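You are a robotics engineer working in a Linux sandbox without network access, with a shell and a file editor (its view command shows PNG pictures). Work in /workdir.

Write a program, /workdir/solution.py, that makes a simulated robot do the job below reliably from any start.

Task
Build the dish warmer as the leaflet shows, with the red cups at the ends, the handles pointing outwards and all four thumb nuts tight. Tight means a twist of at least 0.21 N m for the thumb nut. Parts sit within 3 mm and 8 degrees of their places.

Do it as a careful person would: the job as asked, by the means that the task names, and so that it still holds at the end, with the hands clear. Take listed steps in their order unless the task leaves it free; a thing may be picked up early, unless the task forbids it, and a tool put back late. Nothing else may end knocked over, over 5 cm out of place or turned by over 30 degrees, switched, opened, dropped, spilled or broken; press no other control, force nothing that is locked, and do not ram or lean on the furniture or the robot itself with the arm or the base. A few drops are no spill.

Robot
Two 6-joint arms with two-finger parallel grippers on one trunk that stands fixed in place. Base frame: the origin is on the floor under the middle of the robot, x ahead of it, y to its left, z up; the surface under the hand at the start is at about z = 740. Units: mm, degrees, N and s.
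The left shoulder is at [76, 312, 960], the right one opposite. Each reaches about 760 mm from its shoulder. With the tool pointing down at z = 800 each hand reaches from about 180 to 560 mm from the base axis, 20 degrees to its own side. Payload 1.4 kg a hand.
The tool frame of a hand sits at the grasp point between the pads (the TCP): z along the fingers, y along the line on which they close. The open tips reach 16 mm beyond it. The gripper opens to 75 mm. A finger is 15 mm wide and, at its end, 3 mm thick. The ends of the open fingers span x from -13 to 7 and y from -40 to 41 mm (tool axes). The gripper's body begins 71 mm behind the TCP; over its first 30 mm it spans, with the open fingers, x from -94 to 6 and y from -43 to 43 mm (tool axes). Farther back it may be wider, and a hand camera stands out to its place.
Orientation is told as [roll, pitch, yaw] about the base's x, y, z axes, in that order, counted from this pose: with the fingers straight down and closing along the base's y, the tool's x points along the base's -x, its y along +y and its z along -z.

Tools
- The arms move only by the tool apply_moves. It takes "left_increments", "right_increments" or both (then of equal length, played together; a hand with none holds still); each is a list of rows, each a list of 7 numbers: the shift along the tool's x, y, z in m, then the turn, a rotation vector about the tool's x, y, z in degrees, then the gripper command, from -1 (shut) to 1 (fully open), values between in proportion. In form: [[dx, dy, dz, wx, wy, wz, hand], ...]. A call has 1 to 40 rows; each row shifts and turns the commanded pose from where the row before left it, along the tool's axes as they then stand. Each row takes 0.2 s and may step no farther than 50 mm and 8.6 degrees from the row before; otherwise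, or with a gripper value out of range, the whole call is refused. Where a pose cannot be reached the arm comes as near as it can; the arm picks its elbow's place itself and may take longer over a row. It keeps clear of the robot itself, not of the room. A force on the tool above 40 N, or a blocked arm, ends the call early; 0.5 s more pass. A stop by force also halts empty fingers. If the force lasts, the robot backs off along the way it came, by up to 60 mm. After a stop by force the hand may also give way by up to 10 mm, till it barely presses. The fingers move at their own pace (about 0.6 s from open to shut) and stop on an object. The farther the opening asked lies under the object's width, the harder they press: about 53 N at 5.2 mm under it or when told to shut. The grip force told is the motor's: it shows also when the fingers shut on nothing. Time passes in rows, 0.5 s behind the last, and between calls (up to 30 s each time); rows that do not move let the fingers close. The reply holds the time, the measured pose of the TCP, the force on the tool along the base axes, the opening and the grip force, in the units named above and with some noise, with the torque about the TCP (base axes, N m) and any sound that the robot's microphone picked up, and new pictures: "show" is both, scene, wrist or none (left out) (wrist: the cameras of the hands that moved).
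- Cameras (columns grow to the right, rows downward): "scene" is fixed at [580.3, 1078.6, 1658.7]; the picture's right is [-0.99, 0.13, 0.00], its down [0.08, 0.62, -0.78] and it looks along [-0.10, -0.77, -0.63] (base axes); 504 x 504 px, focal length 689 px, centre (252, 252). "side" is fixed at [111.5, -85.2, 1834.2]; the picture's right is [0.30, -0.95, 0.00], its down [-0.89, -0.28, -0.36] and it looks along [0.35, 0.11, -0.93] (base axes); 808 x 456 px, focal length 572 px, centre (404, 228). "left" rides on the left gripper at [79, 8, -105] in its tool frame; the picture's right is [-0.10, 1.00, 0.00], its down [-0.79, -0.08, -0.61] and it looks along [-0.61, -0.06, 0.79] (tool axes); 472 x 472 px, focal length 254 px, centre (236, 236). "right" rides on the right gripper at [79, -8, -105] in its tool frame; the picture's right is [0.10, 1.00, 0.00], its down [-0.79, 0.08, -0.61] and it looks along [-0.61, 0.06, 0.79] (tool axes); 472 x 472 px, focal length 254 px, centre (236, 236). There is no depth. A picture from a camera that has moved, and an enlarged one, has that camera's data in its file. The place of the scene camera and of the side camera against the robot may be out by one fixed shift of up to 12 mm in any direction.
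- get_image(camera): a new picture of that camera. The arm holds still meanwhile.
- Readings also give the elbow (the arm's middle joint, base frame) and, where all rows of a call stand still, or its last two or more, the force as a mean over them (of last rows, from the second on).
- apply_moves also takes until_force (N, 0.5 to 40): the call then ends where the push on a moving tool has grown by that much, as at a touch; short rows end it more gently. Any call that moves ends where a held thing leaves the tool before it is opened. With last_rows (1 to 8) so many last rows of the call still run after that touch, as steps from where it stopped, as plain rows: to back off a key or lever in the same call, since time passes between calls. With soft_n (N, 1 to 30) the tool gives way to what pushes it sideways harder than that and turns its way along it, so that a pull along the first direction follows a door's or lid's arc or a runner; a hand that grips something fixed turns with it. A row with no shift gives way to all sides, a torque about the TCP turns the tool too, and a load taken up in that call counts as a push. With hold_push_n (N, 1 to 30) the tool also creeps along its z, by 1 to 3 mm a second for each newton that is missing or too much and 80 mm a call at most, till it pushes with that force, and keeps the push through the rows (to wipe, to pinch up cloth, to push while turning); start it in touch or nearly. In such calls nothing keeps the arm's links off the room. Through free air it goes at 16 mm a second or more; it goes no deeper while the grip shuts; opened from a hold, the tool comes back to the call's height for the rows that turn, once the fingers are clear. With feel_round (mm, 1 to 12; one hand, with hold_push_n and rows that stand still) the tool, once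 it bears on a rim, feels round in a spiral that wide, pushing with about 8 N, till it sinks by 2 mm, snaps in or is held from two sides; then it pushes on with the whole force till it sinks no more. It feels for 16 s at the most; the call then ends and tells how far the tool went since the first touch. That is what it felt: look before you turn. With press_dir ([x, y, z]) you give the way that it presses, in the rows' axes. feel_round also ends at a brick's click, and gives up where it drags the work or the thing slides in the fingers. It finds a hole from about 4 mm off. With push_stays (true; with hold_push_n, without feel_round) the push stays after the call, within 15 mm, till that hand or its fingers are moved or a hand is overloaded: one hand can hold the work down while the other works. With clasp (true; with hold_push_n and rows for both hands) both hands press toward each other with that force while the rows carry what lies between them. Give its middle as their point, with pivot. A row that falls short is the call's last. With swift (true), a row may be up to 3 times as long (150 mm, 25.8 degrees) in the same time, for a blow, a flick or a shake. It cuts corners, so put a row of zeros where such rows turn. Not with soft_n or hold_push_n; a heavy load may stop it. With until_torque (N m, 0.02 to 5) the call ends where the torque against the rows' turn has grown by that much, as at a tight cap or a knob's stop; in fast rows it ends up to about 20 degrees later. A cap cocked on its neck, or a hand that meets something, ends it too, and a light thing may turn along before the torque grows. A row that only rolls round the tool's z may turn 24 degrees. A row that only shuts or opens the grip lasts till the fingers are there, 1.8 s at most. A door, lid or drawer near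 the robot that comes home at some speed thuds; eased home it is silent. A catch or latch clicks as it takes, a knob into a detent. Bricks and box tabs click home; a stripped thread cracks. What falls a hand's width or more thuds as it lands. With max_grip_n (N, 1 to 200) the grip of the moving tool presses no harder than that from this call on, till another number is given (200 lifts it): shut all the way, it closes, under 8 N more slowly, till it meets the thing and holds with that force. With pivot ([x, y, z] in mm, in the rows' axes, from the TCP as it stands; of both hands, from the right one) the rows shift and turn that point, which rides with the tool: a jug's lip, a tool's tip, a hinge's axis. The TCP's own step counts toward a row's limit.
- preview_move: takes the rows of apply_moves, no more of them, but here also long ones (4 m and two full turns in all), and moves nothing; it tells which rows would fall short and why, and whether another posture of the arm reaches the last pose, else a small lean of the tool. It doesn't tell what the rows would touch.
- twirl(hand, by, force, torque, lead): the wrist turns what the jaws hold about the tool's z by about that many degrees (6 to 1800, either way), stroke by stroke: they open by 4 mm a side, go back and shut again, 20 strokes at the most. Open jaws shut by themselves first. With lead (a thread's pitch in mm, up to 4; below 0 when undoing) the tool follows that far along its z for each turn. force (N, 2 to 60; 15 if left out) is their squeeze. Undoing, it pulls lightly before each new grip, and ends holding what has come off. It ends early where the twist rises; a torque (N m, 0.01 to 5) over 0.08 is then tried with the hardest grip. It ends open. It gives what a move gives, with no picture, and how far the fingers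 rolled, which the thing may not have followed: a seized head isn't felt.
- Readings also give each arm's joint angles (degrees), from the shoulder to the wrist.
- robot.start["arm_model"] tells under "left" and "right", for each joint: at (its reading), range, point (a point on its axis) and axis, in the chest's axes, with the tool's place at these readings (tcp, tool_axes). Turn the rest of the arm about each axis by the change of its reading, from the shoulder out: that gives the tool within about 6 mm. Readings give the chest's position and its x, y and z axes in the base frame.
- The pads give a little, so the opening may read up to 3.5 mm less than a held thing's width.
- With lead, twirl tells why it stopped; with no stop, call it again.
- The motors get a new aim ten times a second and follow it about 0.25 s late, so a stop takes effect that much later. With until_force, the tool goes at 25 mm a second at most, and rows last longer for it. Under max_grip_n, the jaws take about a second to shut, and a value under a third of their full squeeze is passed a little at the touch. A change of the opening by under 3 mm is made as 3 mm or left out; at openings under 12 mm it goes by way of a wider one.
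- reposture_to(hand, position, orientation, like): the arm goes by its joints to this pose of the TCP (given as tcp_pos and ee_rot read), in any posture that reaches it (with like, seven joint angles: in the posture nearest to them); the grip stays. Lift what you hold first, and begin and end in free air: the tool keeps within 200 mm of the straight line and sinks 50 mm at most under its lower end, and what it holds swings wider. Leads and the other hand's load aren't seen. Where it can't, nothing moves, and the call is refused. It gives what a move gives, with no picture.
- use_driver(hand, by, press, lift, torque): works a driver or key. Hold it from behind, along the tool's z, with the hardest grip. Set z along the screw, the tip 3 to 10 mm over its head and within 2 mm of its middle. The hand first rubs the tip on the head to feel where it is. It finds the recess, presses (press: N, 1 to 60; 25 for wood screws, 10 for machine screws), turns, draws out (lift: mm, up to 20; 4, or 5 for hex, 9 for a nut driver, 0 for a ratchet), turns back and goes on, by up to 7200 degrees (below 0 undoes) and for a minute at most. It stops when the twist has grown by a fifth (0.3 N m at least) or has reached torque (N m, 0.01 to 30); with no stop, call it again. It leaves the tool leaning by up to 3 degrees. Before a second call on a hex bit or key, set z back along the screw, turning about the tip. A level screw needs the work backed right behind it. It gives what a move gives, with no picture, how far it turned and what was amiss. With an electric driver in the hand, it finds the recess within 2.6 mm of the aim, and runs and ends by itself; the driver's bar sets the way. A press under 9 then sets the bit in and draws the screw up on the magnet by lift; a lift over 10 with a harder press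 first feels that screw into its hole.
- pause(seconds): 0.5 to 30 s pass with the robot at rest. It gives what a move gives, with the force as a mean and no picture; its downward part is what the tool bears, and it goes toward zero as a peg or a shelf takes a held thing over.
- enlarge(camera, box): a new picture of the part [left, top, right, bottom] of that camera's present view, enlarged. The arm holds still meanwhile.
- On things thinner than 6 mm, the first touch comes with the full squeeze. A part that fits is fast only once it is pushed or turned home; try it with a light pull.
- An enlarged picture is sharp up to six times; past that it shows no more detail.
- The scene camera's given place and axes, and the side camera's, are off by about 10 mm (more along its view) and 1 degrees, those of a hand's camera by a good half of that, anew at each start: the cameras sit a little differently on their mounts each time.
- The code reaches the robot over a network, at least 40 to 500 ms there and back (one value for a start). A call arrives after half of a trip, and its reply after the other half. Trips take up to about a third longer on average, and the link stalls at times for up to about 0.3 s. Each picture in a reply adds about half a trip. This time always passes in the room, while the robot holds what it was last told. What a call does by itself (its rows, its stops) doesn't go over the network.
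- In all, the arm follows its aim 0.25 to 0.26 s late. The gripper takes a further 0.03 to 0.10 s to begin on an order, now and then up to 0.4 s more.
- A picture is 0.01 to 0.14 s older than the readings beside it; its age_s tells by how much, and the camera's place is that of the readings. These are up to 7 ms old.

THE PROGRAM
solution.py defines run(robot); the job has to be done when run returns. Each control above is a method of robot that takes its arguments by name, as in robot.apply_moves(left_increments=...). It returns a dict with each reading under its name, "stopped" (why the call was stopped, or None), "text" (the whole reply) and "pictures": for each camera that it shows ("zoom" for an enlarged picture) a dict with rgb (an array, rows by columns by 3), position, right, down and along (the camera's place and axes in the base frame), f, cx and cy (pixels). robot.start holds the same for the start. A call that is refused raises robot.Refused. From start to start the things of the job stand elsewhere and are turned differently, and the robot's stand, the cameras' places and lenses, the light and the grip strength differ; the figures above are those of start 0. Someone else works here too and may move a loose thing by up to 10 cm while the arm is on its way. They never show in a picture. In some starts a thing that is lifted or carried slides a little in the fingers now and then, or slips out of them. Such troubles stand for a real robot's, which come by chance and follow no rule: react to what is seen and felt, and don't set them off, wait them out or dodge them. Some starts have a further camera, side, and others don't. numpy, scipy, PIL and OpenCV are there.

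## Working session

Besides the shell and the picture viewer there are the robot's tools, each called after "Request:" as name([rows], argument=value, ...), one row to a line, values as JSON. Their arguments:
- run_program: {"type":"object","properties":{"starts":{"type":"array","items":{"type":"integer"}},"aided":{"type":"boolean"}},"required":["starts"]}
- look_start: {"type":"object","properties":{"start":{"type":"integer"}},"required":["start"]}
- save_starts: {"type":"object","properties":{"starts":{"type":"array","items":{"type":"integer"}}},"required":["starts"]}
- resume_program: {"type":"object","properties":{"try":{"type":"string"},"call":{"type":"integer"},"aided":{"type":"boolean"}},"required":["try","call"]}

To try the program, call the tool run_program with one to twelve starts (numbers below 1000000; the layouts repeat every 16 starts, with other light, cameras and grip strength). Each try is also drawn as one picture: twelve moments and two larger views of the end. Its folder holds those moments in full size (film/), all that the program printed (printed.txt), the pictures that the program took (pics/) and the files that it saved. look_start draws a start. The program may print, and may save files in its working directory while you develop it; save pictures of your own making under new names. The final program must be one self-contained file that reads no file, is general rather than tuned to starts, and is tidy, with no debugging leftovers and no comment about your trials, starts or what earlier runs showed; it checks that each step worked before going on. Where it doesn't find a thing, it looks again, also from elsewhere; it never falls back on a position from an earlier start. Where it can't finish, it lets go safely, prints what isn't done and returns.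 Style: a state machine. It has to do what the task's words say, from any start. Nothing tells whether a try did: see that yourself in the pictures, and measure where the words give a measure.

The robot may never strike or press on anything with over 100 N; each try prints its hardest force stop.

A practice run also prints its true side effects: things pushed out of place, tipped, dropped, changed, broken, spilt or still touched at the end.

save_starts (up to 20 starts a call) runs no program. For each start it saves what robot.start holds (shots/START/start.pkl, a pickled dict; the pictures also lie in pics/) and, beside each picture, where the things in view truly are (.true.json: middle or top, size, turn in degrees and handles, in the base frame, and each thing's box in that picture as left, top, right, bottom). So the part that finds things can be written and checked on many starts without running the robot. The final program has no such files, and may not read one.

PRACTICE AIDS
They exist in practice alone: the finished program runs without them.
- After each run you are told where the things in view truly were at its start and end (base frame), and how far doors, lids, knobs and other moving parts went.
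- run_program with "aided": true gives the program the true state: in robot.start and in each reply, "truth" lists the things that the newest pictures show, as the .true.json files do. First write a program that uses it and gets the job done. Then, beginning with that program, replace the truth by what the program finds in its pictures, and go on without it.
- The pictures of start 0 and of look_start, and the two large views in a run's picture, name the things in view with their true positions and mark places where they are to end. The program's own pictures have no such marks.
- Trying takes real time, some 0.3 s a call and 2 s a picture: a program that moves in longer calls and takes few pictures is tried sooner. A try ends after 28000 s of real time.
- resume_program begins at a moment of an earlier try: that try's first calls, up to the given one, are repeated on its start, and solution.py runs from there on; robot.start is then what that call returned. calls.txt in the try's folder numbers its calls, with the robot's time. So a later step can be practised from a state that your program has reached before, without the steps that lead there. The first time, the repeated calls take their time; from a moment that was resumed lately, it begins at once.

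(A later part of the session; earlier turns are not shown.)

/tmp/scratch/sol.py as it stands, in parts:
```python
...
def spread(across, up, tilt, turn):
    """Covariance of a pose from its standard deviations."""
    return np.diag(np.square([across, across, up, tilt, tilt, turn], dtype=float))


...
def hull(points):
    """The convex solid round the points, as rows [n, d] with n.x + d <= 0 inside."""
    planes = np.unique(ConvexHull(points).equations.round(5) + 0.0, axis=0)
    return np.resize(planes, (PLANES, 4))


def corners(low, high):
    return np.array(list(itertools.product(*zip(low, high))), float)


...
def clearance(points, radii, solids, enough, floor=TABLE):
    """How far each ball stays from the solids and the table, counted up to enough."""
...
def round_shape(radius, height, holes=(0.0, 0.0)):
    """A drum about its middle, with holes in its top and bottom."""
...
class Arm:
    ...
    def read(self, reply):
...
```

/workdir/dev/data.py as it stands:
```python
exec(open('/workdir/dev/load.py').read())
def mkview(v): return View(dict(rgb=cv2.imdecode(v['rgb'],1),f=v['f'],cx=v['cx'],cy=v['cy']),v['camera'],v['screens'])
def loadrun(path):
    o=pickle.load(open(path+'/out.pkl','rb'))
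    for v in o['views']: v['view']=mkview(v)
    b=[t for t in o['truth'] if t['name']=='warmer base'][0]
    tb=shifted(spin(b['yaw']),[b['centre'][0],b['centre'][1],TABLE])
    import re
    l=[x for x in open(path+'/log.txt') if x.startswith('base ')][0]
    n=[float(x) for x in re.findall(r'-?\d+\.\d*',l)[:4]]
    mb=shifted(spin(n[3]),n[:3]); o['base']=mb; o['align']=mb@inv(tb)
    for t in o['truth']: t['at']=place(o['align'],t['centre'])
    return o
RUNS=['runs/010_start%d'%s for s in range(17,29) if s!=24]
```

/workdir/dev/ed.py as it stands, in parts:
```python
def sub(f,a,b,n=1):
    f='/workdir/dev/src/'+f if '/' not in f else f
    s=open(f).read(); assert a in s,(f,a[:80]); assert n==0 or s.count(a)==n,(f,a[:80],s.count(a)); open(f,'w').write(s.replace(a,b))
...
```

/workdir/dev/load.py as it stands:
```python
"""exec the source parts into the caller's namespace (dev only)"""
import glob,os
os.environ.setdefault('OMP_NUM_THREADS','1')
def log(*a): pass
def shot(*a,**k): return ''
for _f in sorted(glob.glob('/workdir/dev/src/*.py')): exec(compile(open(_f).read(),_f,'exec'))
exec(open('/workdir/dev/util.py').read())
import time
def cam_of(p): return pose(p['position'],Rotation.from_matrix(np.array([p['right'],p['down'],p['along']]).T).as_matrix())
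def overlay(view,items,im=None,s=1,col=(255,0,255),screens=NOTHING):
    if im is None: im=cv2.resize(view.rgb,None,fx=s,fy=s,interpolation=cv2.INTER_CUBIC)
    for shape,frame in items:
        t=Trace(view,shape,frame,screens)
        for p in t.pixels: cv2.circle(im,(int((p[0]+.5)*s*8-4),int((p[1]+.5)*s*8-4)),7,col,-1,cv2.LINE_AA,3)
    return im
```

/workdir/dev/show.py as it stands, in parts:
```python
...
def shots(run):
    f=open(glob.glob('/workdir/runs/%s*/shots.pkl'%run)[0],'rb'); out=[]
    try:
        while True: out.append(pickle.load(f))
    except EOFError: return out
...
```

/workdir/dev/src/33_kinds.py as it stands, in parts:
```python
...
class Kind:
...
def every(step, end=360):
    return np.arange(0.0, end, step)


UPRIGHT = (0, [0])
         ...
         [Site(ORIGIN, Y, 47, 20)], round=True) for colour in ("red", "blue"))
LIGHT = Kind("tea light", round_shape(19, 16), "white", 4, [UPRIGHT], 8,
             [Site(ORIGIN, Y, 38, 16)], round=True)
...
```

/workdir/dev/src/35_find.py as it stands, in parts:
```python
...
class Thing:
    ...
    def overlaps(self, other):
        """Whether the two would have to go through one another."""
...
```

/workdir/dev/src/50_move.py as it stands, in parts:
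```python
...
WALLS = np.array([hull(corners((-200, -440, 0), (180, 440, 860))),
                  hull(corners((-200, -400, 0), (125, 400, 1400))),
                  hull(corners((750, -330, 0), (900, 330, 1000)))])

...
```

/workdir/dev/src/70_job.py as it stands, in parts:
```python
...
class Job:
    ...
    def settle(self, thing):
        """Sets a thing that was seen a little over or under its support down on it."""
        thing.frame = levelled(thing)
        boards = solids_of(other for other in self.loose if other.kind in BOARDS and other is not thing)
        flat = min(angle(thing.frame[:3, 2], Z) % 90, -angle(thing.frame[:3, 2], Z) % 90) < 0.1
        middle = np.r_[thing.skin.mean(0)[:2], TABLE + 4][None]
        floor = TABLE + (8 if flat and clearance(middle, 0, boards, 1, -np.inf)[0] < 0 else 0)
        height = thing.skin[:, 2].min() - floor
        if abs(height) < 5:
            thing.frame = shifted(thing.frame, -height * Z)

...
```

Request:
run_program(starts=[64,65,66,68,70,72,73,76])

```text
start 64: the program ran to its end; ended at 100 s after 64 calls; force stops 0; side effects: none; picture: runs/037_start64/film.png
truly, at the start (base frame, mm): warmer base middle [407.0, 44.0, 792.0], turned -9.0 degrees; top grid middle [653.0, 0.0, 746.0], turned -90.0 degrees; candle cup middle [464.0, 370.0, 758.0], turned -90.0 degrees; tea light middle [536.0, 440.0, 756.0], turned -90.0 degrees; candle cup middle [464.0, 440.0, 758.0], turned -90.0 degrees; tea light middle [569.0, 370.0, 756.0], turned -145.0 degrees; candle cup middle [415.0, 232.0, 754.0], turned -157.0 degrees; tea light middle [574.0, 285.0, 756.0], turned 91.0 degrees; candle cup middle [386.0, 304.0, 750.0], turned -173.0 degrees; tea light middle [536.0, 230.0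, 756.0], turned -90.0 degrees; china pillar middle [584.0, 468.0, 775.0], turned -62.0 degrees; china pillar middle [663.0, 387.0, 749.0], turned -93.0 degrees; china pillar middle [644.0, 345.0, 767.0], turned 155.0 degrees; china pillar middle [656.0, 210.0, 749.0], turned -88.0 degrees; wooden handle middle [547.0, -238.0, 756.0], turned -88.0 degrees; wooden handle middle [561.0, -345.0, 756.0], turned 73.0 degrees
truly, at the end (base frame, mm): warmer base middle [407.0, 44.0, 792.0], turned -9.0 degrees; top grid middle [653.0, 0.0, 746.0], turned -90.0 degrees; candle cup middle [464.0, 370.0, 758.0], turned -90.0 degrees; tea light middle [536.0, 440.0, 756.0], turned -90.0 degrees; candle cup middle [464.0, 440.0, 758.0], turned -90.0 degrees; tea light middle [569.0, 370.0, 756.0], turned -145.0 degrees; candle cup middle [415.0, 232.0, 754.0], turned -157.0 degrees; tea light middle [574.0, 285.0, 756.0], turned 91.0 degrees; candle cup middle [386.0, 304.0, 750.0], turned -173.0 degrees; tea light middle [536.0, 230.0, 756.0], turned -90.0 degrees; china pillar middle [584.0, 468.0, 775.0], turned -62.0 degrees; china pillar middle [663.0, 387.0, 749.0], turned -93.0 degrees; china pillar middle [644.0, 345.0, 767.0], turned 155.0 degrees; china pillar middle [656.0, 210.0, 749.0], turned -88.0 degrees; wooden handle middle [547.0, -238.0, 756.0], turned -88.0 degrees; wooden handle middle [561.0, -345.0, 756.0], turned 73.0 degrees
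Not done: red cup, blue cup, blue cup, red cup, tea light, tea light, tea light, tea light, snuffer, pillar, pillar, pillar, pillar, grid, handle, handle, thumb nut, thumb nut, thumb nut, thumb nut

start 65: the program ran to its end; ended at 144 s after 83 calls; force stops 0; side effects: none; picture: runs/037_start65/film.png
truly, at the start (base frame, mm): warmer base middle [498.0, -50.0, 792.0], turned -90.0 degrees; top grid middle [637.0, -71.0, 746.0], turned -91.0 degrees; candle cup middle [365.0, 329.0, 750.0], turned -114.0 degrees; tea light middle [536.0, 390.0, 756.0], turned -90.0 degrees; candle cup middle [447.0, 405.0, 758.0], turned -127.0 degrees; tea light middle [532.0, 333.0, 756.0], turned -167.0 degrees; candle cup middle [387.0, 163.0, 750.0], turned 140.0 degrees; tea light middle [536.0, 250.0, 756.0], turned -90.0 degrees; candle cup middle [446.0, 253.0, 758.0], turned -149.0 degrees; tea light middle [536.0, 180.0, 756.0], turned -90.0 degrees; china pillar middle [627.0, 435.0, 767.0], turned -24.0 degrees; china pillar middle [667.0, 356.0, 749.0], turned 97.0 degrees; china pillar middle [642.0, 143.0, 767.0], turned -110.0 degrees; china pillar middle [606.0, 214.0, 775.0], turned 4.0 degrees; wooden handle middle [558.0, -285.0, 756.0], turned -90.0 degrees; wooden handle middle [626.0, -447.0, 756.0], turned 92.0 degrees
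truly, at the end (base frame, mm): warmer base middle [498.0, -50.0, 792.0], turned -90.0 degrees; top grid middle [637.0, -71.0, 746.0], turned -91.0 degrees; candle cup middle [365.0, 329.0, 750.0], turned -114.0 degrees; tea light middle [536.0, 390.0, 756.0], turned -90.0 degrees; candle cup middle [447.0, 405.0, 758.0], turned -127.0 degrees; tea light middle [532.0, 333.0, 756.0], turned -167.0 degrees; candle cup middle [387.0, 163.0, 750.0], turned 140.0 degrees; tea light middle [536.0, 250.0, 756.0], turned -90.0 degrees; candle cup middle [446.0, 253.0, 758.0], turned -149.0 degrees; tea light middle [536.0, 180.0, 756.0], turned -90.0 degrees; china pillar middle [627.0, 435.0, 767.0], turned -24.0 degrees; china pillar middle [667.0, 356.0, 749.0], turned 97.0 degrees; china pillar middle [642.0, 143.0, 767.0], turned -110.0 degrees; china pillar middle [606.0, 214.0, 775.0], turned 4.0 degrees; wooden handle middle [558.0, -285.0, 756.0], turned -90.0 degrees; wooden handle middle [626.0, -447.0, 756.0], turned 92.0 degrees
Not done: red cup, blue cup, blue cup, red cup, tea light, tea light, tea light, tea light, snuffer, pillar, pillar, pillar, pillar, grid, handle, handle, thumb nut, thumb nut, thumb nut, thumb nut

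start 66: the program ran to its end; ended at 112 s after 66 calls; force stops 0; side effects: none; picture: runs/037_start66/film.png
truly, at the start (base frame, mm): warmer base middle [498.0, -50.0, 792.0], turned -90.0 degrees; top grid middle [660.0, -39.0, 746.0], turned -90.0 degrees; candle cup middle [464.0, 320.0, 758.0], turned -90.0 degrees; tea light middle [536.0, 390.0, 756.0], turned -90.0 degrees; candle cup middle [457.0, 403.0, 758.0], turned 139.0 degrees; tea light middle [536.0, 320.0, 756.0], turned -90.0 degrees; candle cup middle [403.0, 162.0, 750.0], turned 108.0 degrees; tea light middle [536.0, 250.0, 756.0], turned -90.0 degrees; candle cup middle [401.0, 239.0, 750.0], turned 177.0 degrees; tea light middle [541.0, 156.0, 756.0], turned 37.0 degrees; china pillar middle [592.0, 418.0, 775.0], turned 82.0 degrees; china pillar middle [580.0, 338.0, 775.0], turned 17.0 degrees; china pillar middle [596.0, 164.0, 775.0], turned -63.0 degrees; china pillar middle [600.0, 214.0, 775.0], turned 24.0 degrees; wooden handle middle [558.0, -285.0, 756.0], turned -90.0 degrees; wooden handle middle [617.0, -428.0, 756.0], turned -157.0 degrees
truly, at the end (base frame, mm): warmer base middle [498.0, -50.0, 792.0], turned -90.0 degrees; top grid middle [660.0, -39.0, 746.0], turned -90.0 degrees; candle cup middle [464.0, 320.0, 758.0], turned -90.0 degrees; tea light middle [536.0, 390.0, 756.0], turned -90.0 degrees; candle cup middle [457.0, 403.0, 758.0], turned 139.0 degrees; tea light middle [536.0, 320.0, 756.0], turned -90.0 degrees; candle cup middle [403.0, 162.0, 750.0], turned 108.0 degrees; tea light middle [536.0, 250.0, 756.0], turned -90.0 degrees; candle cup middle [401.0, 239.0, 750.0], turned 177.0 degrees; tea light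 middle [541.0, 156.0, 756.0], turned 37.0 degrees; china pillar middle [592.0, 418.0, 775.0], turned 82.0 degrees; china pillar middle [580.0, 338.0, 775.0], turned 17.0 degrees; china pillar middle [596.0, 164.0, 775.0], turned -63.0 degrees; china pillar middle [600.0, 214.0, 775.0], turned 24.0 degrees; wooden handle middle [558.0, -285.0, 756.0], turned -90.0 degrees; wooden handle middle [617.0, -428.0, 756.0], turned -157.0 degrees
Not done: red cup, blue cup, blue cup, red cup, tea light, tea light, tea light, tea light, snuffer, pillar, pillar, pillar, pillar, grid, handle, handle, thumb nut, thumb nut, thumb nut, thumb nut

start 68: the program ran to its end; ended at 117 s after 64 calls; force stops 0; side effects: none; picture: runs/037_start68/film.png
truly, at the start (base frame, mm): warmer base middle [460.0, -144.0, 792.0], turned -96.0 degrees; top grid middle [647.0, -166.0, 746.0], turned -89.0 degrees; candle cup middle [425.0, 219.0, 756.0], turned -122.0 degrees; tea light middle [536.0, 290.0, 756.0], turned -90.0 degrees; candle cup middle [464.0, 290.0, 758.0], turned -90.0 degrees; tea light middle [619.0, 202.0, 756.0], turned -136.0 degrees; candle cup middle [464.0, 80.0, 758.0], turned -90.0 degrees; tea light middle [545.0, 192.0, 756.0], turned -149.0 degrees; candle cup middle [464.0, 150.0, 758.0], turned -90.0 degrees; tea light middle [536.0, 80.0, 756.0], turned -90.0 degrees; china pillar middle [593.0, 290.0, 775.0], turned -90.0 degrees; china pillar middle [658.0, 324.0, 749.0], turned 90.0 degrees; china pillar middle [622.0, 144.0, 775.0], turned -172.0 degrees; china pillar middle [618.0, 46.0, 775.0], turned 146.0 degrees; wooden handle middle [558.0, -385.0, 756.0], turned -90.0 degrees; wooden handle middle [616.0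, -515.0, 756.0], turned 125.0 degrees
truly, at the end (base frame, mm): warmer base middle [460.0, -144.0, 792.0], turned -96.0 degrees; top grid middle [647.0, -166.0, 746.0], turned -89.0 degrees; candle cup middle [425.0, 219.0, 756.0], turned -122.0 degrees; tea light middle [536.0, 290.0, 756.0], turned -90.0 degrees; candle cup middle [464.0, 290.0, 758.0], turned -90.0 degrees; tea light middle [619.0, 202.0, 756.0], turned -136.0 degrees; candle cup middle [464.0, 80.0, 758.0], turned -90.0 degrees; tea light middle [545.0, 192.0, 756.0], turned -149.0 degrees; candle cup middle [464.0, 150.0, 758.0], turned -90.0 degrees; tea light middle [536.0, 80.0, 756.0], turned -90.0 degrees; china pillar middle [593.0, 290.0, 775.0], turned -90.0 degrees; china pillar middle [658.0, 324.0, 749.0], turned 90.0 degrees; china pillar middle [622.0, 144.0, 775.0], turned -172.0 degrees; china pillar middle [618.0, 46.0, 775.0], turned 146.0 degrees; wooden handle middle [558.0, -385.0, 756.0], turned -90.0 degrees; wooden handle middle [616.0, -515.0, 756.0], turned 125.0 degrees
Not done: red cup, blue cup, blue cup, red cup, tea light, tea light, tea light, tea light, snuffer, pillar, pillar, pillar, pillar, grid, handle, handle, thumb nut, thumb nut, thumb nut, thumb nut

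start 70: the program ran to its end; ended at 111 s after 64 calls; force stops 0; side effects: none; picture: runs/037_start70/film.png
truly, at the start (base frame, mm): warmer base middle [478.0, -53.0, 792.0], turned -91.0 degrees; top grid middle [643.0, -57.0, 746.0], turned -93.0 degrees; candle cup middle [377.0, 237.0, 750.0], turned -60.0 degrees; tea light middle [504.0, 392.0, 756.0], turned 102.0 degrees; candle cup middle [429.0, 433.0, 756.0], turned 134.0 degrees; tea light middle [536.0, 320.0, 756.0], turned -90.0 degrees; candle cup middle [449.0, 189.0, 758.0], turned 1.0 degrees; tea light middle [536.0, 250.0, 756.0], turned -90.0 degrees; candle cup middle [464.0, 250.0, 758.0], turned -90.0 degrees; tea light middle [536.0, 180.0, 756.0], turned -90.0 degrees; china pillar middle [556.0, 459.0, 749.0], turned 23.0 degrees; china pillar middle [657.0, 324.0, 749.0], turned -89.0 degrees; china pillar middle [574.0, 105.0, 749.0], turned -4.0 degrees; china pillar middle [644.0, 227.0, 767.0], turned -2.0 degrees; wooden handle middle [556.0, -286.0, 756.0], turned -93.0 degrees; wooden handle middle [550.0, -379.0, 756.0], turned -93.0 degrees
truly, at the end (base frame, mm): warmer base middle [478.0, -53.0, 792.0], turned -91.0 degrees; top grid middle [643.0, -57.0, 746.0], turned -93.0 degrees; candle cup middle [377.0, 237.0, 750.0], turned -60.0 degrees; tea light middle [504.0, 392.0, 756.0], turned 102.0 degrees; candle cup middle [429.0, 433.0, 756.0], turned 134.0 degrees; tea light middle [536.0, 320.0, 756.0], turned -90.0 degrees; candle cup middle [449.0, 189.0, 758.0], turned 1.0 degrees; tea light middle [536.0, 250.0, 756.0], turned -90.0 degrees; candle cup middle [464.0, 250.0, 758.0], turned -90.0 degrees; tea light middle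 [536.0, 180.0, 756.0], turned -90.0 degrees; china pillar middle [556.0, 459.0, 749.0], turned 23.0 degrees; china pillar middle [657.0, 324.0, 749.0], turned -89.0 degrees; china pillar middle [574.0, 105.0, 749.0], turned -4.0 degrees; china pillar middle [644.0, 227.0, 767.0], turned -2.0 degrees; wooden handle middle [556.0, -286.0, 756.0], turned -93.0 degrees; wooden handle middle [550.0, -379.0, 756.0], turned -93.0 degrees
Not done: red cup, blue cup, blue cup, red cup, tea light, tea light, tea light, tea light, snuffer, pillar, pillar, pillar, pillar, grid, handle, handle, thumb nut, thumb nut, thumb nut, thumb nut

start 72: the program ran to its end; ended at 103 s after 64 calls; force stops 0; side effects: none; picture: runs/037_start72/film.png
truly, at the start (base frame, mm): warmer base middle [477.0, -139.0, 792.0], turned -90.0 degrees; top grid middle [643.0, -166.0, 746.0], turned -85.0 degrees; candle cup middle [389.0, 219.0, 750.0], turned 175.0 degrees; tea light middle [536.0, 290.0, 756.0], turned -90.0 degrees; candle cup middle [464.0, 290.0, 758.0], turned -90.0 degrees; tea light middle [536.0, 220.0, 756.0], turned -90.0 degrees; candle cup middle [464.0, 80.0, 758.0], turned -90.0 degrees; tea light middle [536.0, 150.0, 756.0], turned -90.0 degrees; candle cup middle [387.0, 129.0, 750.0], turned -137.0 degrees; tea light middle [536.0, 80.0, 756.0], turned -90.0 degrees; china pillar middle [593.0, 290.0, 775.0], turned -90.0 degrees; china pillar middle [582.0, 255.0, 775.0], turned 86.0 degrees; china pillar middle [601.0, 198.0, 775.0], turned 156.0 degrees; china pillar middle [667.0, 71.0, 749.0], turned 94.0 degrees; wooden handle middle [560.0, -389.0, 756.0], turned -87.0 degrees; wooden handle middle [566.0, -482.0, 756.0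], turned -87.0 degrees
truly, at the end (base frame, mm): warmer base middle [477.0, -139.0, 792.0], turned -90.0 degrees; top grid middle [643.0, -166.0, 746.0], turned -85.0 degrees; candle cup middle [389.0, 219.0, 750.0], turned 175.0 degrees; tea light middle [536.0, 290.0, 756.0], turned -90.0 degrees; candle cup middle [464.0, 290.0, 758.0], turned -90.0 degrees; tea light middle [536.0, 220.0, 756.0], turned -90.0 degrees; candle cup middle [464.0, 80.0, 758.0], turned -90.0 degrees; tea light middle [536.0, 150.0, 756.0], turned -90.0 degrees; candle cup middle [387.0, 129.0, 750.0], turned -137.0 degrees; tea light middle [536.0, 80.0, 756.0], turned -90.0 degrees; china pillar middle [593.0, 290.0, 775.0], turned -90.0 degrees; china pillar middle [582.0, 255.0, 775.0], turned 86.0 degrees; china pillar middle [601.0, 198.0, 775.0], turned 156.0 degrees; china pillar middle [667.0, 71.0, 749.0], turned 94.0 degrees; wooden handle middle [560.0, -389.0, 756.0], turned -87.0 degrees; wooden handle middle [566.0, -482.0, 756.0], turned -87.0 degrees
Not done: red cup, blue cup, blue cup, red cup, tea light, tea light, tea light, tea light, snuffer, pillar, pillar, pillar, pillar, grid, handle, handle, thumb nut, thumb nut, thumb nut, thumb nut

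start 73: the program ran to its end; ended at 152 s after 85 calls; force stops 0; side effects: none; picture: runs/037_start73/film.png
truly, at the start (base frame, mm): warmer base middle [494.0, -43.0, 792.0], turned -93.0 degrees; top grid middle [659.0, -46.0, 746.0], turned -89.0 degrees; candle cup middle [365.0, 229.0, 750.0], turned 76.0 degrees; tea light middle [631.0, 346.0, 754.0], turned -8.0 degrees; candle cup middle [479.0, 412.0, 758.0], turned -123.0 degrees; tea light middle [536.0, 320.0, 756.0], turned -90.0 degrees; candle cup middle [449.0, 182.0, 758.0], turned 154.0 degrees; tea light middle [642.0, 286.0, 748.0], turned 71.0 degrees; candle cup middle [464.0, 250.0, 758.0], turned -90.0 degrees; tea light middle [561.0, 197.0, 756.0], turned -126.0 degrees; china pillar middle [585.0, 421.0, 775.0], turned -65.0 degrees; china pillar middle [580.0, 371.0, 775.0], turned -13.0 degrees; china pillar middle [643.0, 199.0, 767.0], turned -122.0 degrees; china pillar middle [541.0, 251.0, 775.0], turned 62.0 degrees; wooden handle middle [578.0, -280.0, 756.0], turned 70.0 degrees; wooden handle middle [558.0, -378.0, 756.0], turned -90.0 degrees
truly, at the end (base frame, mm): warmer base middle [494.0, -43.0, 792.0], turned -93.0 degrees; top grid middle [659.0, -46.0, 746.0], turned -89.0 degrees; candle cup middle [365.0, 229.0, 750.0], turned 76.0 degrees; tea light middle [631.0, 346.0, 754.0], turned -8.0 degrees; candle cup middle [479.0, 412.0, 758.0], turned -123.0 degrees; tea light middle [536.0, 320.0, 756.0], turned -90.0 degrees; candle cup middle [449.0, 182.0, 758.0], turned 154.0 degrees; tea light middle [642.0, 286.0, 748.0], turned 71.0 degrees; candle cup middle [464.0, 250.0, 758.0], turned -90.0 degrees; tea light middle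 [561.0, 197.0, 756.0], turned -126.0 degrees; china pillar middle [585.0, 421.0, 775.0], turned -65.0 degrees; china pillar middle [580.0, 371.0, 775.0], turned -13.0 degrees; china pillar middle [643.0, 199.0, 767.0], turned -122.0 degrees; china pillar middle [541.0, 251.0, 775.0], turned 62.0 degrees; wooden handle middle [578.0, -280.0, 756.0], turned 70.0 degrees; wooden handle middle [558.0, -378.0, 756.0], turned -90.0 degrees
Not done: red cup, blue cup, blue cup, red cup, tea light, tea light, tea light, tea light, snuffer, pillar, pillar, pillar, pillar, grid, handle, handle, thumb nut, thumb nut, thumb nut, thumb nut

start 76: the program ran to its end; ended at 164 s after 96 calls; force stops 0; side effects: none; picture: runs/037_start76/film.png
truly, at the start (base frame, mm): warmer base middle [404.0, 38.0, 792.0], turned -17.0 degrees; top grid middle [653.0, 50.0, 746.0], turned -90.0 degrees; candle cup middle [373.0, 428.0, 750.0], turned -101.0 degrees; tea light middle [575.0, 530.0, 755.0], turned 180.0 degrees; candle cup middle [470.0, 536.0, 756.0], turned -97.0 degrees; tea light middle [536.0, 420.0, 756.0], turned -90.0 degrees; candle cup middle [395.0, 324.0, 750.0], turned 162.0 degrees; tea light middle [537.0, 318.0, 756.0], turned 40.0 degrees; candle cup middle [464.0, 350.0, 758.0], turned -90.0 degrees; tea light middle [736.0, 375.0, 748.0], turned -117.0 degrees; china pillar middle [582.0, 477.0, 775.0], turned -29.0 degrees; china pillar middle [593.0, 420.0, 775.0], turned -90.0 degrees; china pillar middle [639.0, 269.0, 767.0], turned -132.0 degrees; china pillar middle [554.0, 232.0, 767.0], turned 7.0 degrees; wooden handle middle [558.0, -185.0, 756.0], turned -90.0 degrees; wooden handle middle [558.0, -278.0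, 756.0], turned -90.0 degrees
truly, at the end (base frame, mm): warmer base middle [404.0, 38.0, 792.0], turned -17.0 degrees; top grid middle [653.0, 50.0, 746.0], turned -90.0 degrees; candle cup middle [373.0, 428.0, 750.0], turned -101.0 degrees; tea light middle [575.0, 530.0, 755.0], turned 180.0 degrees; candle cup middle [470.0, 536.0, 756.0], turned -97.0 degrees; tea light middle [536.0, 420.0, 756.0], turned -90.0 degrees; candle cup middle [395.0, 324.0, 750.0], turned 162.0 degrees; tea light middle [537.0, 318.0, 756.0], turned 40.0 degrees; candle cup middle [464.0, 350.0, 758.0], turned -90.0 degrees; tea light middle [736.0, 375.0, 748.0], turned -117.0 degrees; china pillar middle [582.0, 477.0, 775.0], turned -29.0 degrees; china pillar middle [593.0, 420.0, 775.0], turned -90.0 degrees; china pillar middle [639.0, 269.0, 767.0], turned -132.0 degrees; china pillar middle [554.0, 232.0, 767.0], turned 7.0 degrees; wooden handle middle [558.0, -185.0, 756.0], turned -90.0 degrees; wooden handle middle [558.0, -278.0, 756.0], turned -90.0 degrees
Not done: red cup, blue cup, blue cup, red cup, tea light, tea light, tea light, tea light, snuffer, pillar, pillar, pillar, pillar, grid, handle, handle, thumb nut, thumb nut, thumb nut, thumb nut
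```

```bash
cd /workdir; (python3 dev/dry.py 037_start64 037_start65 037_start66 037_start68 > /tmp/d1.txt 2>&1 &  python3 dev/dry.py 037_start70 037_start72 037_start73 037_start76 > /tmp/d2.txt 2>&1; wait); cat /tmp/d1.txt /tmp/d2.txt | cut -c1-700; for r in runs/037_*; do echo $r; grep -E "SETBACK|CRASH|!!" $r/log.txt | cut -c1-200; done
```

```text
037_start64 L0 OK 15s HAUL base x2 0.15 (350,0,90) h8; snuffer r 0.42 0/15 relay; grid inf; HAUL grid x2 0.55 (573,5,91) h8; grid 0.32; handle r 0.27 30/30
037_start65 L1 FAIL 20s blue cup l 0.01 0/0 relay; HAUL base x2 0.22 (350,0,-90) h40; SETBACK the snuffer cannot be reached (array([ 510., -361.,  752.]), array([0., 0., 1.]))
037_start66 L2 OK 7s HAUL base x2 0.12 (350,-40,-90) h8; tea light l 0.26 22/22; grid 0.88; handle r 0.43 37/38 relay
037_start68 L4 OK 8s HAUL base x2 0.18 (330,0,-90) h40; tea light l 0.28 30/30; grid inf; HAUL grid x2 0.78 (569,-141,91) h8; grid 0.46; handle r 0.51 38/38 relay; handle r 0.26 30/30
037_start70 L6 OK 9s HAUL base x2 0.19 (330,0,-90) h40; pillar l 0.39 37/52 relay; grid 0.84; handle r 0.40 30/30
037_start72 L8 OK 10s red cup l 0.01 0/0 relay; HAUL base x2 0.21 (350,-10,-90) h40; tea light l 0.27 30/30; pillar l 0.43 45/45; grid inf; HAUL grid x1 0.19 (520,-170,90) h3; grid 0.34; handle r 0.62 22/22 relay; handle l 0.43 15/15 relay
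037_start73 L9 OK 27s HAUL base x2 0.22 (340,0,-90) h40; tea light l 0.29 30/30; tea light l 0.38 28/45; snuffer r 0.62 15/15 relay; snuffer r 0.44 45/25 relay; grid inf; HAUL grid x2 0.59 (579,-32,91) h8; grid 0.34; handle r 0.27 30/30
037_start76 L12 FAIL 6s HAUL base x2 0.15 (340,40,90) h8; tea light l 1.01 45/45; SETBACK the tea light cannot be reached (array([744.,  69., 748.]), array([0., 0., 1.]))
runs/037_start64
runs/037_start65
runs/037_start66
runs/037_start68
runs/037_start70
runs/037_start72
runs/037_start73
runs/037_start76
```

```bash
cd /workdir; grep -E "found|==" runs/037_start65/log.txt | cut -c1-200;  grep -E "found|==" runs/037_start76/log.txt | cut -c1-200; cat dev/src/35_find.py
```

```text
== CALIBRATE call 0 t 0 cpu 0.36
== SURVEY call 45 t 78.30 cpu 6.19
  found board 0.69 [536. 286. 748.] tilt 0 head -0
  found thumb nut 0.86 [ 459. -277.  747.] tilt 0 head 0
  found thumb nut 0.84 [ 429. -334.  750.] tilt 40 head -91
  found thumb nut 0.83 [ 454. -480.  753.] tilt 0 head -0
  found red cup 0.83 [455. 254. 758.] tilt 0 head 0
  found thumb nut 0.83 [ 506. -440.  753.] tilt 0 head -0
  found snuffer 0.83 [ 510. -361.  752.] tilt 0 head -0
  found red cup 0.82 [370. 330. 750.] tilt 0 head -0
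  found tea light 0.82 [547. 251. 756.] tilt 0 head -0
  found handle 0.82 [ 567. -268.  745.] tilt 0 head -91
  found tea light 0.81 [547. 391. 756.] tilt 0 head 0
  found grid 0.81 [645. -74. 746.] tilt 0 head 89
  found pillar 0.80 [634. 436. 768.] tilt 0 head 0
  found blue cup 0.80 [456. 406. 758.] tilt 0 head -0
  found tea light 0.80 [543. 334. 756.] tilt 0 head -0
  found tea light 0.79 [546. 180. 756.] tilt 0 head -0
  found pillar 0.79 [616. 214. 776.] tilt 0 head 0
  found blue cup 0.74 [394. 163. 750.] tilt 0 head 0
  found pillar 0.74 [652. 141. 768.] tilt 0 head -0
  found pillar 0.73 [672. 355. 750.] tilt 90 head 96
  found handle 0.63 [ 640. -474.  749.] tilt 3 head 96
  found board 0.55 [ 533. -368.  748.] tilt 0 head -0
  found handle 0.66 [ 635. -472.  750.] tilt 4 head 91
== CHOOSE call 83 t 144.20 cpu 40.10
== CALIBRATE call 0 t 0 cpu 0.36
== SURVEY call 45 t 80.00 cpu 6.11
  found board 0.69 [511. 399. 748.] tilt 0 head 1
  found board 0.67 [ 527. -256.  748.] tilt 0 head 1
  found snuffer 0.86 [ 579. -361.  760.] tilt 0 head -0
  found thumb nut 0.85 [ 440. -216.  755.] tilt 0 head 0
  found handle 0.83 [ 560. -249.  753.] tilt 0 head -89
  found grid 0.83 [646.  63. 746.] tilt 0 head 91
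  found thumb nut 0.81 [ 491. -373.  755.] tilt 0 head -0
  found thumb nut 0.81 [ 419. -158.  751.] tilt 43 head -90
  found pillar 0.81 [540. 246. 768.] tilt 0 head -0
  found tea light 0.80 [718. 394. 748.] tilt 0 head -0
  found handle 0.79 [ 556. -154.  753.] tilt 0 head -89
  found pillar 0.79 [577. 435. 776.] tilt 0 head -0
  found pillar 0.79 [566. 493. 776.] tilt 0 head 0
  found red cup 0.78 [448. 362. 758.] tilt 0 head -0
  found thumb nut 0.78 [ 425. -280.  752.] tilt 51 head -91
  found pillar 0.78 [624. 285. 768.] tilt 0 head -0
  found blue cup 0.78 [376. 334. 750.] tilt 0 head -0
  found tea light 0.78 [520. 434. 756.] tilt 0 head 0
  found tea light 0.74 [525. 332. 756.] tilt 0 head 0
  found blue cup 0.72 [449. 549. 755.] tilt 13 head 0
  found tea light 0.60 [749.  71. 751.] tilt 10 head 1
  found red cup 0.65 [354. 438. 750.] tilt 0 head -0
  found tea light 0.58 [746.  70. 748.] tilt 0 head 0
  found tea light 0.56 [744.  69. 748.] tilt 0 head -0
== CHOOSE call 96 t 163.80 cpu 31.68


# ---------------------------------------------------------------- finding things

SLACK = spread(0.7, 0.7, 0.2, 0.2)    # how well the pose of a calibrated camera is known
EXACT = spread(0.1, 0.1, 0.02, 0.02)


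def lit_patches(shape, frame):
    """The patches of a shape that face the lamps, and their normals."""
    normals = shape.patches[1] @ frame[:3, :3].T
    return place(frame, shape.patches[0])[normals[:, 2] > 0.6], normals[normals[:, 2] > 0.6]


@dataclass(eq=False)
class Thing:
    kind: Kind
    frame: np.ndarray
    doubt: np.ndarray = None
    merit: float = 0.0

    @property
    def solids(self):
        return self.kind.shape.solids_at(self.frame)

    @property
    def skin(self):
        return place(self.frame, self.kind.shape.skin)

    def move(self, motion):
        turn = np.kron(np.eye(2), motion[:3, :3])
        self.frame, self.doubt = motion @ self.frame, turn @ self.doubt @ turn.T

    def fitted(self, view, screens, searches, more=0.0):
        doubt = self.doubt + about(view.eye, self.frame, SLACK) + more
        return best_fit(view, self.kind.shape, self.frame, doubt, screens, searches)

    def sighted(self, view, screens, searches):
        """Fits the thing in a view; the support is cut down where the colour is wrong."""
        fitted = self.fitted(view, screens, searches)
        points, normals = lit_patches(self.kind.shape, fitted.frame)
        points = points[(np.sum(normals * unit(view.eye - points), 1) > 0.2)
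                        & view.inside(view.project(points))]
        points = points[::len(points) // 60 + 1]
        points = points[~hidden(points, view.eye, np.concatenate([view.screens, screens]))]
        if len(points) > 5:
            share = sample(view.coloured(self.kind.colour), view.project(points)[None]).mean() / 255
            fitted.support *= min(1, 0.5 + share)
        return fitted

    def update(self, frame, blur):
        gain = self.doubt @ np.linalg.inv(self.doubt + blur)
        self.frame = nudged(self.frame, gain @ gap(self.frame, frame))
        self.doubt = self.doubt - gain @ self.doubt

    def weigh(self, views, screens=NOTHING):
        """Refines the pose in all the views that show it, and notes how well they bear it out."""
        sums = np.array([0.2, 0.5])
        for view in views:
            if view.inside(view.project(self.skin)).any():
                fitted = self.sighted(view, screens, searches=1)
                if fitted.seen > 0.3:
                    sums += fitted.seen ** 2 * np.array([fitted.support, 1])
                    if fitted.support > 0.5:
                        self.update(fitted.frame, blur_of(fitted, view.eye, SLACK))
        self.merit = sums[0] / sums[1]

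    def track(self, view, screens, drift, jump, least=0.48):
        """Follows the thing into a new view; it has drifted a little, or else it has jumped."""
        self.doubt = self.doubt + drift
        fitted = self.fitted(view, screens, 2)
        for more in (jump * spread(1, 1, 0, 0), jump):
            if fitted.support < 0.78:
                wider = self.fitted(view, screens, 3, more)
                if wider.merit > fitted.merit + 0.03 and wider.evidence > fitted.evidence:
                    fitted = wider
        log('    track', self.kind.name, 'sup %.2f seen %.2f' % (fitted.support, fitted.seen), gap(self.frame, fitted.frame), shot(view, self.kind, fitted.frame, screens))  #dev
        if fitted.support < least or fitted.seen < 0.04:
            return False
        step, blur = gap(self.frame, fitted.frame), blur_of(fitted, view.eye, EXACT)
        if step @ np.linalg.solve(self.doubt + blur, step) > 20:
            self.doubt = self.doubt + jump
        self.update(fitted.frame, blur)
        self.merit = fitted.support
        return True

    def overlaps(self, other):
        """Whether the two would have to go through one another."""
        if np.linalg.norm(gap(self.frame, other.frame)[:3]) > 250:
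            return False
        if (self.kind in BOARDS) != (other.kind in BOARDS):
            return False
        return any((clearance(place(a.frame, a.kind.shape.core), 0, b.solids, 0, -np.inf) < -2.5).any()
                   for a, b in ((self, other), (other, self)))


def solids_of(things):
    return np.concatenate([NOTHING] + [thing.solids for thing in things])


def scan(view, kind, level=0.0):
    """Resting poses at which the colours and edges of a view suggest a thing, the best first."""
    shape, found = kind.shape, []
    size = np.ptp(shape.skin, axis=0).max()
    stride = 2 if size < 100 else 3 if size < 200 else 4
    mask = cv2.erode(view.coloured(kind.colour), np.ones((2, 2)))
    rows, columns = np.nonzero(cv2.dilate(mask, np.ones((stride ** 2 + 1,) * 2))[::stride, ::stride])
    pixels = np.c_[columns, rows] * stride
    for rest in shifted(np.array(list(kind.resting())), level * Z):
        tops = lit_patches(shape, rest)[0]
        mark = tops.mean(0) if kind in BOARDS else min(tops, key=lambda p: np.hypot(p[0], p[1]))
        spots = view.on_level(pixels, mark[2] + (4 if size < 200 else 0)) - mark
        spots = spots[(spots[:, 0] > 130) & (spots[:, 0] < 790) & (abs(spots[:, 1]) < 680)]
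        cells = (spots[:, :2] // max(70, size / 2)) @ [1, 1000]
        for steps in (spots[cells == key] for key in np.unique(cells)):
            middle = steps.mean(0)
            trace = Trace(view, shape, shifted(rest, middle), most=70 if size < 200 else 120)
            if trace.seen > 0.25 and len(trace.keep) > 10:
                score = trace.match(np.c_[steps - middle, 0 * steps], stride) * min(1, 0.5 + trace.seen)
                for _ in range(2):
                    best = score.argmax()
                    found.append((score[best], shifted(rest, steps[best])))
                    score[np.linalg.norm(steps - steps[best], axis=1) < 25] = -1
    chosen = []
    for score, frame in sorted(found, key=lambda item: -item[0])[:300]:
        near = [other for other in chosen if np.linalg.norm(frame[:3, 3] - other[:3, 3]) < 22]
        if score > 0.12 and len(near) < 3 and all(
                np.linalg.norm(gap(frame, other)[3:]) > 20 for other in near):
            chosen.append(frame)
    return chosen[:8 + 2 * kind.count]


def suggestions(view, kind, level):
    """The things of a kind that one view seems to show at about this height over the table."""
    if (kind, level) not in view.suggestions:
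        view.suggestions[kind, level] = things = []
        for frame in scan(view, kind, level):
            thing = Thing(kind, frame, spread(4, 4, kind.lean, 5))
            fitted = thing.sighted(view, NOTHING, 0)
            if fitted.support > 0.52 and fitted.seen > 0.3:
                thing.update(fitted.frame, blur_of(fitted, view.eye, SLACK))
                things.append(replace(thing, merit=fitted.merit))
    return [replace(thing) for thing in view.suggestions[kind, level]]


def compatible(things, known):
    """The things of the greatest merit that can all be there together, the surest first."""
    clash = lru_cache(maxsize=None)(Thing.overlaps)

    def admitted(order):
        found = []
        for thing in order:
            fellows = sum(other.kind is thing.kind for other in [*known, *found])
            if fellows < thing.kind.count and not any(clash(thing, other) for other in found):
                found.append(thing)
        return found

    ranked, best = sorted(things, key=lambda thing: -thing.merit), []
    for thing in ranked:
        best = max(best, admitted([thing, *best, *ranked]),
                   key=lambda found: sum(one.merit - 0.5 for one in found))
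    return sorted(best, key=lambda thing: -thing.merit)


def identify(views, kinds, known, levels=(0.0,)):
    """The things of these kinds that the views show besides the known ones."""
    candidates = [thing for case in itertools.product(views, kinds, levels) for thing in suggestions(*case)]
    weighed, screens = [], solids_of(thing for thing in known if thing.kind not in BOARDS)
    for thing in sorted(candidates, key=lambda thing: -thing.merit):
        twins = [other for other in weighed if other.kind is thing.kind and other.overlaps(thing)]
        if len(twins) < 3 and not any(thing.overlaps(other) for other in known):
            thing.weigh(views, screens)
            weighed.append(thing)
    return compatible([thing for thing in weighed if thing.merit > 0.52], known)
```

```bash
cd /workdir; cat dev/show.py | head -40; python3 - <<'E'
import pickle
f=open('/workdir/runs/037_start76/shots.pkl','rb'); i=0
try:
    while 1:
        s=pickle.load(f); print(i,s['tag'],s['kind'],s['call'],s['camera'][:3,3].round()); i+=1
except EOFError: pass
E
```

```text
"""show.py RUN n n n [scale] : overlays of logged shots"""
exec(open('/workdir/dev/data.py').read())
import sys,glob
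def shots(run):
    f=open(glob.glob('/workdir/runs/%s*/shots.pkl'%run)[0],'rb'); out=[]
    try:
        while True: out.append(pickle.load(f))
    except EOFError: return out
KINDS={k.name:k for k in [BASE]+PARTS}
if __name__=='__main__' and len(sys.argv)>2:
    S=shots(sys.argv[1]); ims=[]; ns=[int(a) for a in sys.argv[2:] if '.' not in a]; sc=[float(a) for a in sys.argv[2:] if '.' in a] or [1.]
    for n in ns:
        s=S[n]; V=mkview(s); ims.append(overlay(V,[(KINDS[s['kind']].shape,s['frame'])] if s['kind'] else [],screens=s['more']))
    montage(ims,min(len(ims),3 if sc[0]>.8 else 4),labels=ns,scale=sc[0])
0  base 14 [ 278.  238. 1115.]
1  base 31 [ 267. -234. 1109.]
2 survey None 48 [ 287. -227. 1068.]
3 survey None 48 [ 287. -227. 1068.]
4 survey None 51 [ 287. -466. 1064.]
5 survey None 51 [ 287. -466. 1064.]
6 survey None 54 [ 225. -332. 1116.]
7 survey None 54 [ 225. -332. 1116.]
8 survey None 58 [ 290.  236. 1072.]
9 survey None 58 [ 290.  236. 1072.]
10 survey None 61 [ 296.  472. 1067.]
11 survey None 61 [ 296.  472. 1067.]
12 survey None 64 [ 230.  342. 1114.]
13 survey None 64 [ 230.  342. 1114.]
14 survey None 67 [ 349.   99. 1041.]
15 survey None 67 [ 349.   99. 1041.]
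16 survey None 70 [ 365.  577. 1031.]
17 survey None 70 [ 365.  577. 1031.]
18 survey None 73 [ 229.  170. 1102.]
19 survey None 73 [ 229.  170. 1102.]
20 survey None 77 [ 347.  -87. 1036.]
21 survey None 77 [ 347.  -87. 1036.]
22 survey None 80 [ 357. -573. 1026.]
23 survey None 80 [ 357. -573. 1026.]
24 survey None 83 [ 218. -167. 1101.]
25 survey None 83 [ 218. -167. 1101.]
26 survey None 86 [ 211. -441. 1100.]
27 survey None 86 [ 211. -441. 1100.]
28 survey None 89 [ 372. -333. 1004.]
29 survey None 89 [ 372. -333. 1004.]
30 survey None 93 [ 214.  446. 1102.]
31 survey None 93 [ 214.  446. 1102.]
32 survey None 96 [ 374.  340. 1009.]
33 survey None 96 [ 374.  340. 1009.]
```

```bash
cd /workdir; python3 dev/show.py 037_start76 8 10 11 16 17 32 1.0
```

```text
(no output)
```

View /tmp/v.png

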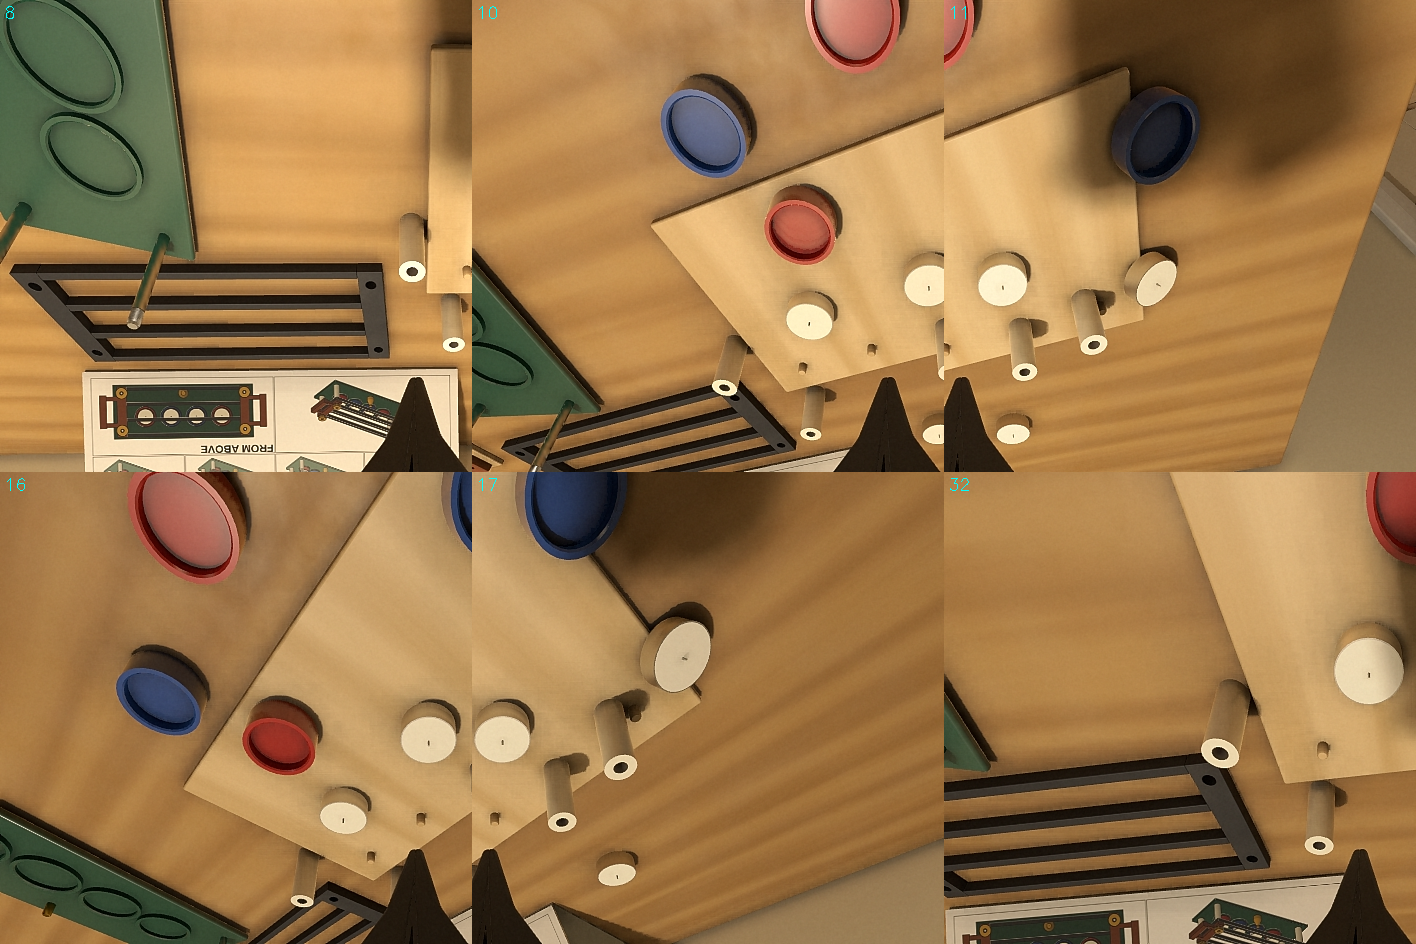

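```bash
cd /workdir; cat dev/t_sv.py; cat dev/data.py | head -50
```

```text
import sys; A=sys.argv[1:]; sys.argv=sys.argv[:1]
exec(open('/workdir/dev/show.py').read())
for r in A:
    S=shots(r); VV=[mkview(s) for s in S if s['tag']=='survey'][:12]; t=time.time()
    F=identify(VV,PARTS+BOARDS,[]); print(r,'%.0fs'%(time.time()-t),len(F),[(f.kind.name,round(float(f.merit),2),f.frame[:3,3].round().tolist()) for f in F if f.kind in BOARDS or f.merit<.66])
exec(open('/workdir/dev/load.py').read())
def mkview(v): return View(dict(rgb=cv2.imdecode(v['rgb'],1),f=v['f'],cx=v['cx'],cy=v['cy']),v['camera'],v['screens'])
def loadrun(path):
    o=pickle.load(open(path+'/out.pkl','rb'))
    for v in o['views']: v['view']=mkview(v)
    b=[t for t in o['truth'] if t['name']=='warmer base'][0]
    tb=shifted(spin(b['yaw']),[b['centre'][0],b['centre'][1],TABLE])
    import re
    l=[x for x in open(path+'/log.txt') if x.startswith('base ')][0]
    n=[float(x) for x in re.findall(r'-?\d+\.\d*',l)[:4]]
    mb=shifted(spin(n[3]),n[:3]); o['base']=mb; o['align']=mb@inv(tb)
    for t in o['truth']: t['at']=place(o['align'],t['centre'])
    return o
RUNS=['runs/010_start%d'%s for s in range(17,29) if s!=24]
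```

```bash
cd /workdir; python3 - <<'E'
exec(open('dev/ed.py').read())
sub('33_kinds.py','LIGHT = Kind("tea light", round_shape(19, 16), "white", 4, [UPRIGHT], 8,','LIGHT = Kind("tea light", round_shape(19, 16), "white", 4, [UPRIGHT, (20, every(72))], 8,')
sub('70_job.py','''        if abs(height) < 5:''','''        if -12 < height < 5:''')
sub('35_find.py','''        if len(twins) < 3 and not any(thing.overlaps(other) for other in known):''','''        printed = thing.kind.round and clearance(thing.frame[None, :3, 3], 20, LEAFLET[None], 1)[0] < 0
        if len(twins) < 3 and not printed and not any(thing.overlaps(other) for other in known):''')
sub('35_find.py','''EXACT = spread(0.1, 0.1, 0.02, 0.02)
''','''EXACT = spread(0.1, 0.1, 0.02, 0.02)

LEAFLET = hull(corners((750, -330, 0), (900, 330, 1000)))    # the room that it may take up
''')
sub('50_move.py','''                  hull(corners((-200, -400, 0), (125, 400, 1400))),
                  hull(corners((750, -330, 0), (900, 330, 1000)))])''','''                  hull(corners((-200, -400, 0), (125, 400, 1400))), LEAFLET])''')
E
grep -n "def clearance" -A22 dev/src/*.py | cut -c1-170; cat dev/load.py; (python3 dev/t_sv.py 037_start76 037_start64 037_start65 037_start66 > /tmp/d1.txt 2>&1 & python3 dev/t_sv.py 037_start68 037_start70 037_start72 037_start73 > /tmp/d2.txt 2>&1; wait); cat /tmp/d1.txt /tmp/d2.txt | cut -c1-500
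```

```text
dev/src/20_shape.py:23:def clearance(points, radii, solids, enough, floor=TABLE):
dev/src/20_shape.py-24-    """How far each ball stays from the solids and the table, counted up to enough."""
dev/src/20_shape.py-25-    radii = np.broadcast_to(radii, points.shape[:-1])
dev/src/20_shape.py-26-    out = np.minimum(points[..., 2] - radii - floor, enough).ravel()
dev/src/20_shape.py-27-    balls = np.c_[points.reshape(-1, 3), radii.ravel()].astype(np.float32)
dev/src/20_shape.py-28-    box = np.c_[corners(balls[:, :3].min(0), balls[:, :3].max(0)), np.ones(8)]
dev/src/20_shape.py-29-    apart = (solids @ box.T > enough + radii.max()).all(2).any(1)
dev/src/20_shape.py-30-    for solid in solids[~apart].astype(np.float32):
dev/src/20_shape.py-31-        near, close, far = np.arange(len(balls)), balls, -np.inf
dev/src/20_shape.py-32-        for plane in solid[np.argsort(-solid[:, :3] @ balls[0, :3] - solid[:, 3])]:
dev/src/20_shape.py-33-            far = np.maximum(far, close @ np.append(plane[:3], np.float32(-1)) + plane[3])
dev/src/20_shape.py-34-            keep = far < enough
dev/src/20_shape.py-35-            near, close, far = near[keep], close[keep], far[keep]
dev/src/20_shape.py-36-            if not len(near):
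dev/src/20_shape.py-37-                break
dev/src/20_shape.py-38-        out[near] = np.minimum(out[near], far)
dev/src/20_shape.py-39-    return out.reshape(radii.shape)
dev/src/20_shape.py-40-
dev/src/20_shape.py-41-
dev/src/20_shape.py-42-def hidden(points, eye, solids, shrink=0.0):
dev/src/20_shape.py-43-    """Whether a solid stands between the eye and each of the points."""
dev/src/20_shape.py-44-    if not len(solids) or not len(points):
dev/src/20_shape.py-45-        return np.zeros(len(points), bool)
"""exec the source parts into the caller's namespace (dev only)"""
import glob,os
os.environ.setdefault('OMP_NUM_THREADS','1')
def log(*a): pass
def shot(*a,**k): return ''
for _f in sorted(glob.glob('/workdir/dev/src/*.py')): exec(compile(open(_f).read(),_f,'exec'))
exec(open('/workdir/dev/util.py').read())
import time
def cam_of(p): return pose(p['position'],Rotation.from_matrix(np.array([p['right'],p['down'],p['along']]).T).as_matrix())
def overlay(view,items,im=None,s=1,col=(255,0,255),screens=NOTHING):
    if im is None: im=cv2.resize(view.rgb,None,fx=s,fy=s,interpolation=cv2.INTER_CUBIC)
    for shape,frame in items:
        t=Trace(view,shape,frame,screens)
        for p in t.pixels: cv2.circle(im,(int((p[0]+.5)*s*8-4),int((p[1]+.5)*s*8-4)),7,col,-1,cv2.LINE_AA,3)
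    return im
037_start76 17s 10 [('board', 0.69, [511.0, 399.0, 746.0]), ('board', 0.67, [527.0, -256.0, 746.0]), ('tea light', 0.61, [515.0, 434.0, 758.0])]
037_start64 16s 9 [('board', 0.69, [524.0, -311.0, 747.0]), ('board', 0.68, [518.0, 347.0, 747.0]), ('tea light', 0.53, [405.0, 240.0, 759.0])]
037_start65 19s 9 [('board', 0.69, [536.0, 286.0, 746.0]), ('tea light', 0.65, [539.0, 251.0, 760.0]), ('handle', 0.62, [640.0, -474.0, 748.0]), ('tea light', 0.59, [539.0, 182.0, 759.0])]
037_start66 17s 9 [('board', 0.7, [534.0, -347.0, 747.0]), ('board', 0.65, [508.0, 306.0, 748.0])]
037_start68 16s 11 [('board', 0.73, [528.0, -458.0, 748.0]), ('board', 0.63, [516.0, 195.0, 746.0]), ('tea light', 0.6, [531.0, 204.0, 759.0]), ('tea light', 0.55, [519.0, 300.0, 760.0])]
037_start70 16s 10 [('board', 0.73, [513.0, 302.0, 746.0]), ('board', 0.69, [528.0, -350.0, 747.0]), ('tea light', 0.63, [482.0, 407.0, 759.0]), ('tea light', 0.6, [517.0, 266.0, 760.0]), ('tea light', 0.6, [515.0, 336.0, 760.0]), ('tea light', 0.57, [519.0, 198.0, 760.0])]
037_start72 18s 9 [('board', 0.71, [547.0, 156.0, 746.0]), ('board', 0.71, [509.0, -501.0, 745.0]), ('tea light', 0.63, [560.0, 261.0, 759.0])]
037_start73 16s 11 [('board', 0.65, [540.0, -357.0, 747.0]), ('board', 0.65, [528.0, 297.0, 746.0]), ('tea light', 0.56, [557.0, 211.0, 760.0])]
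```

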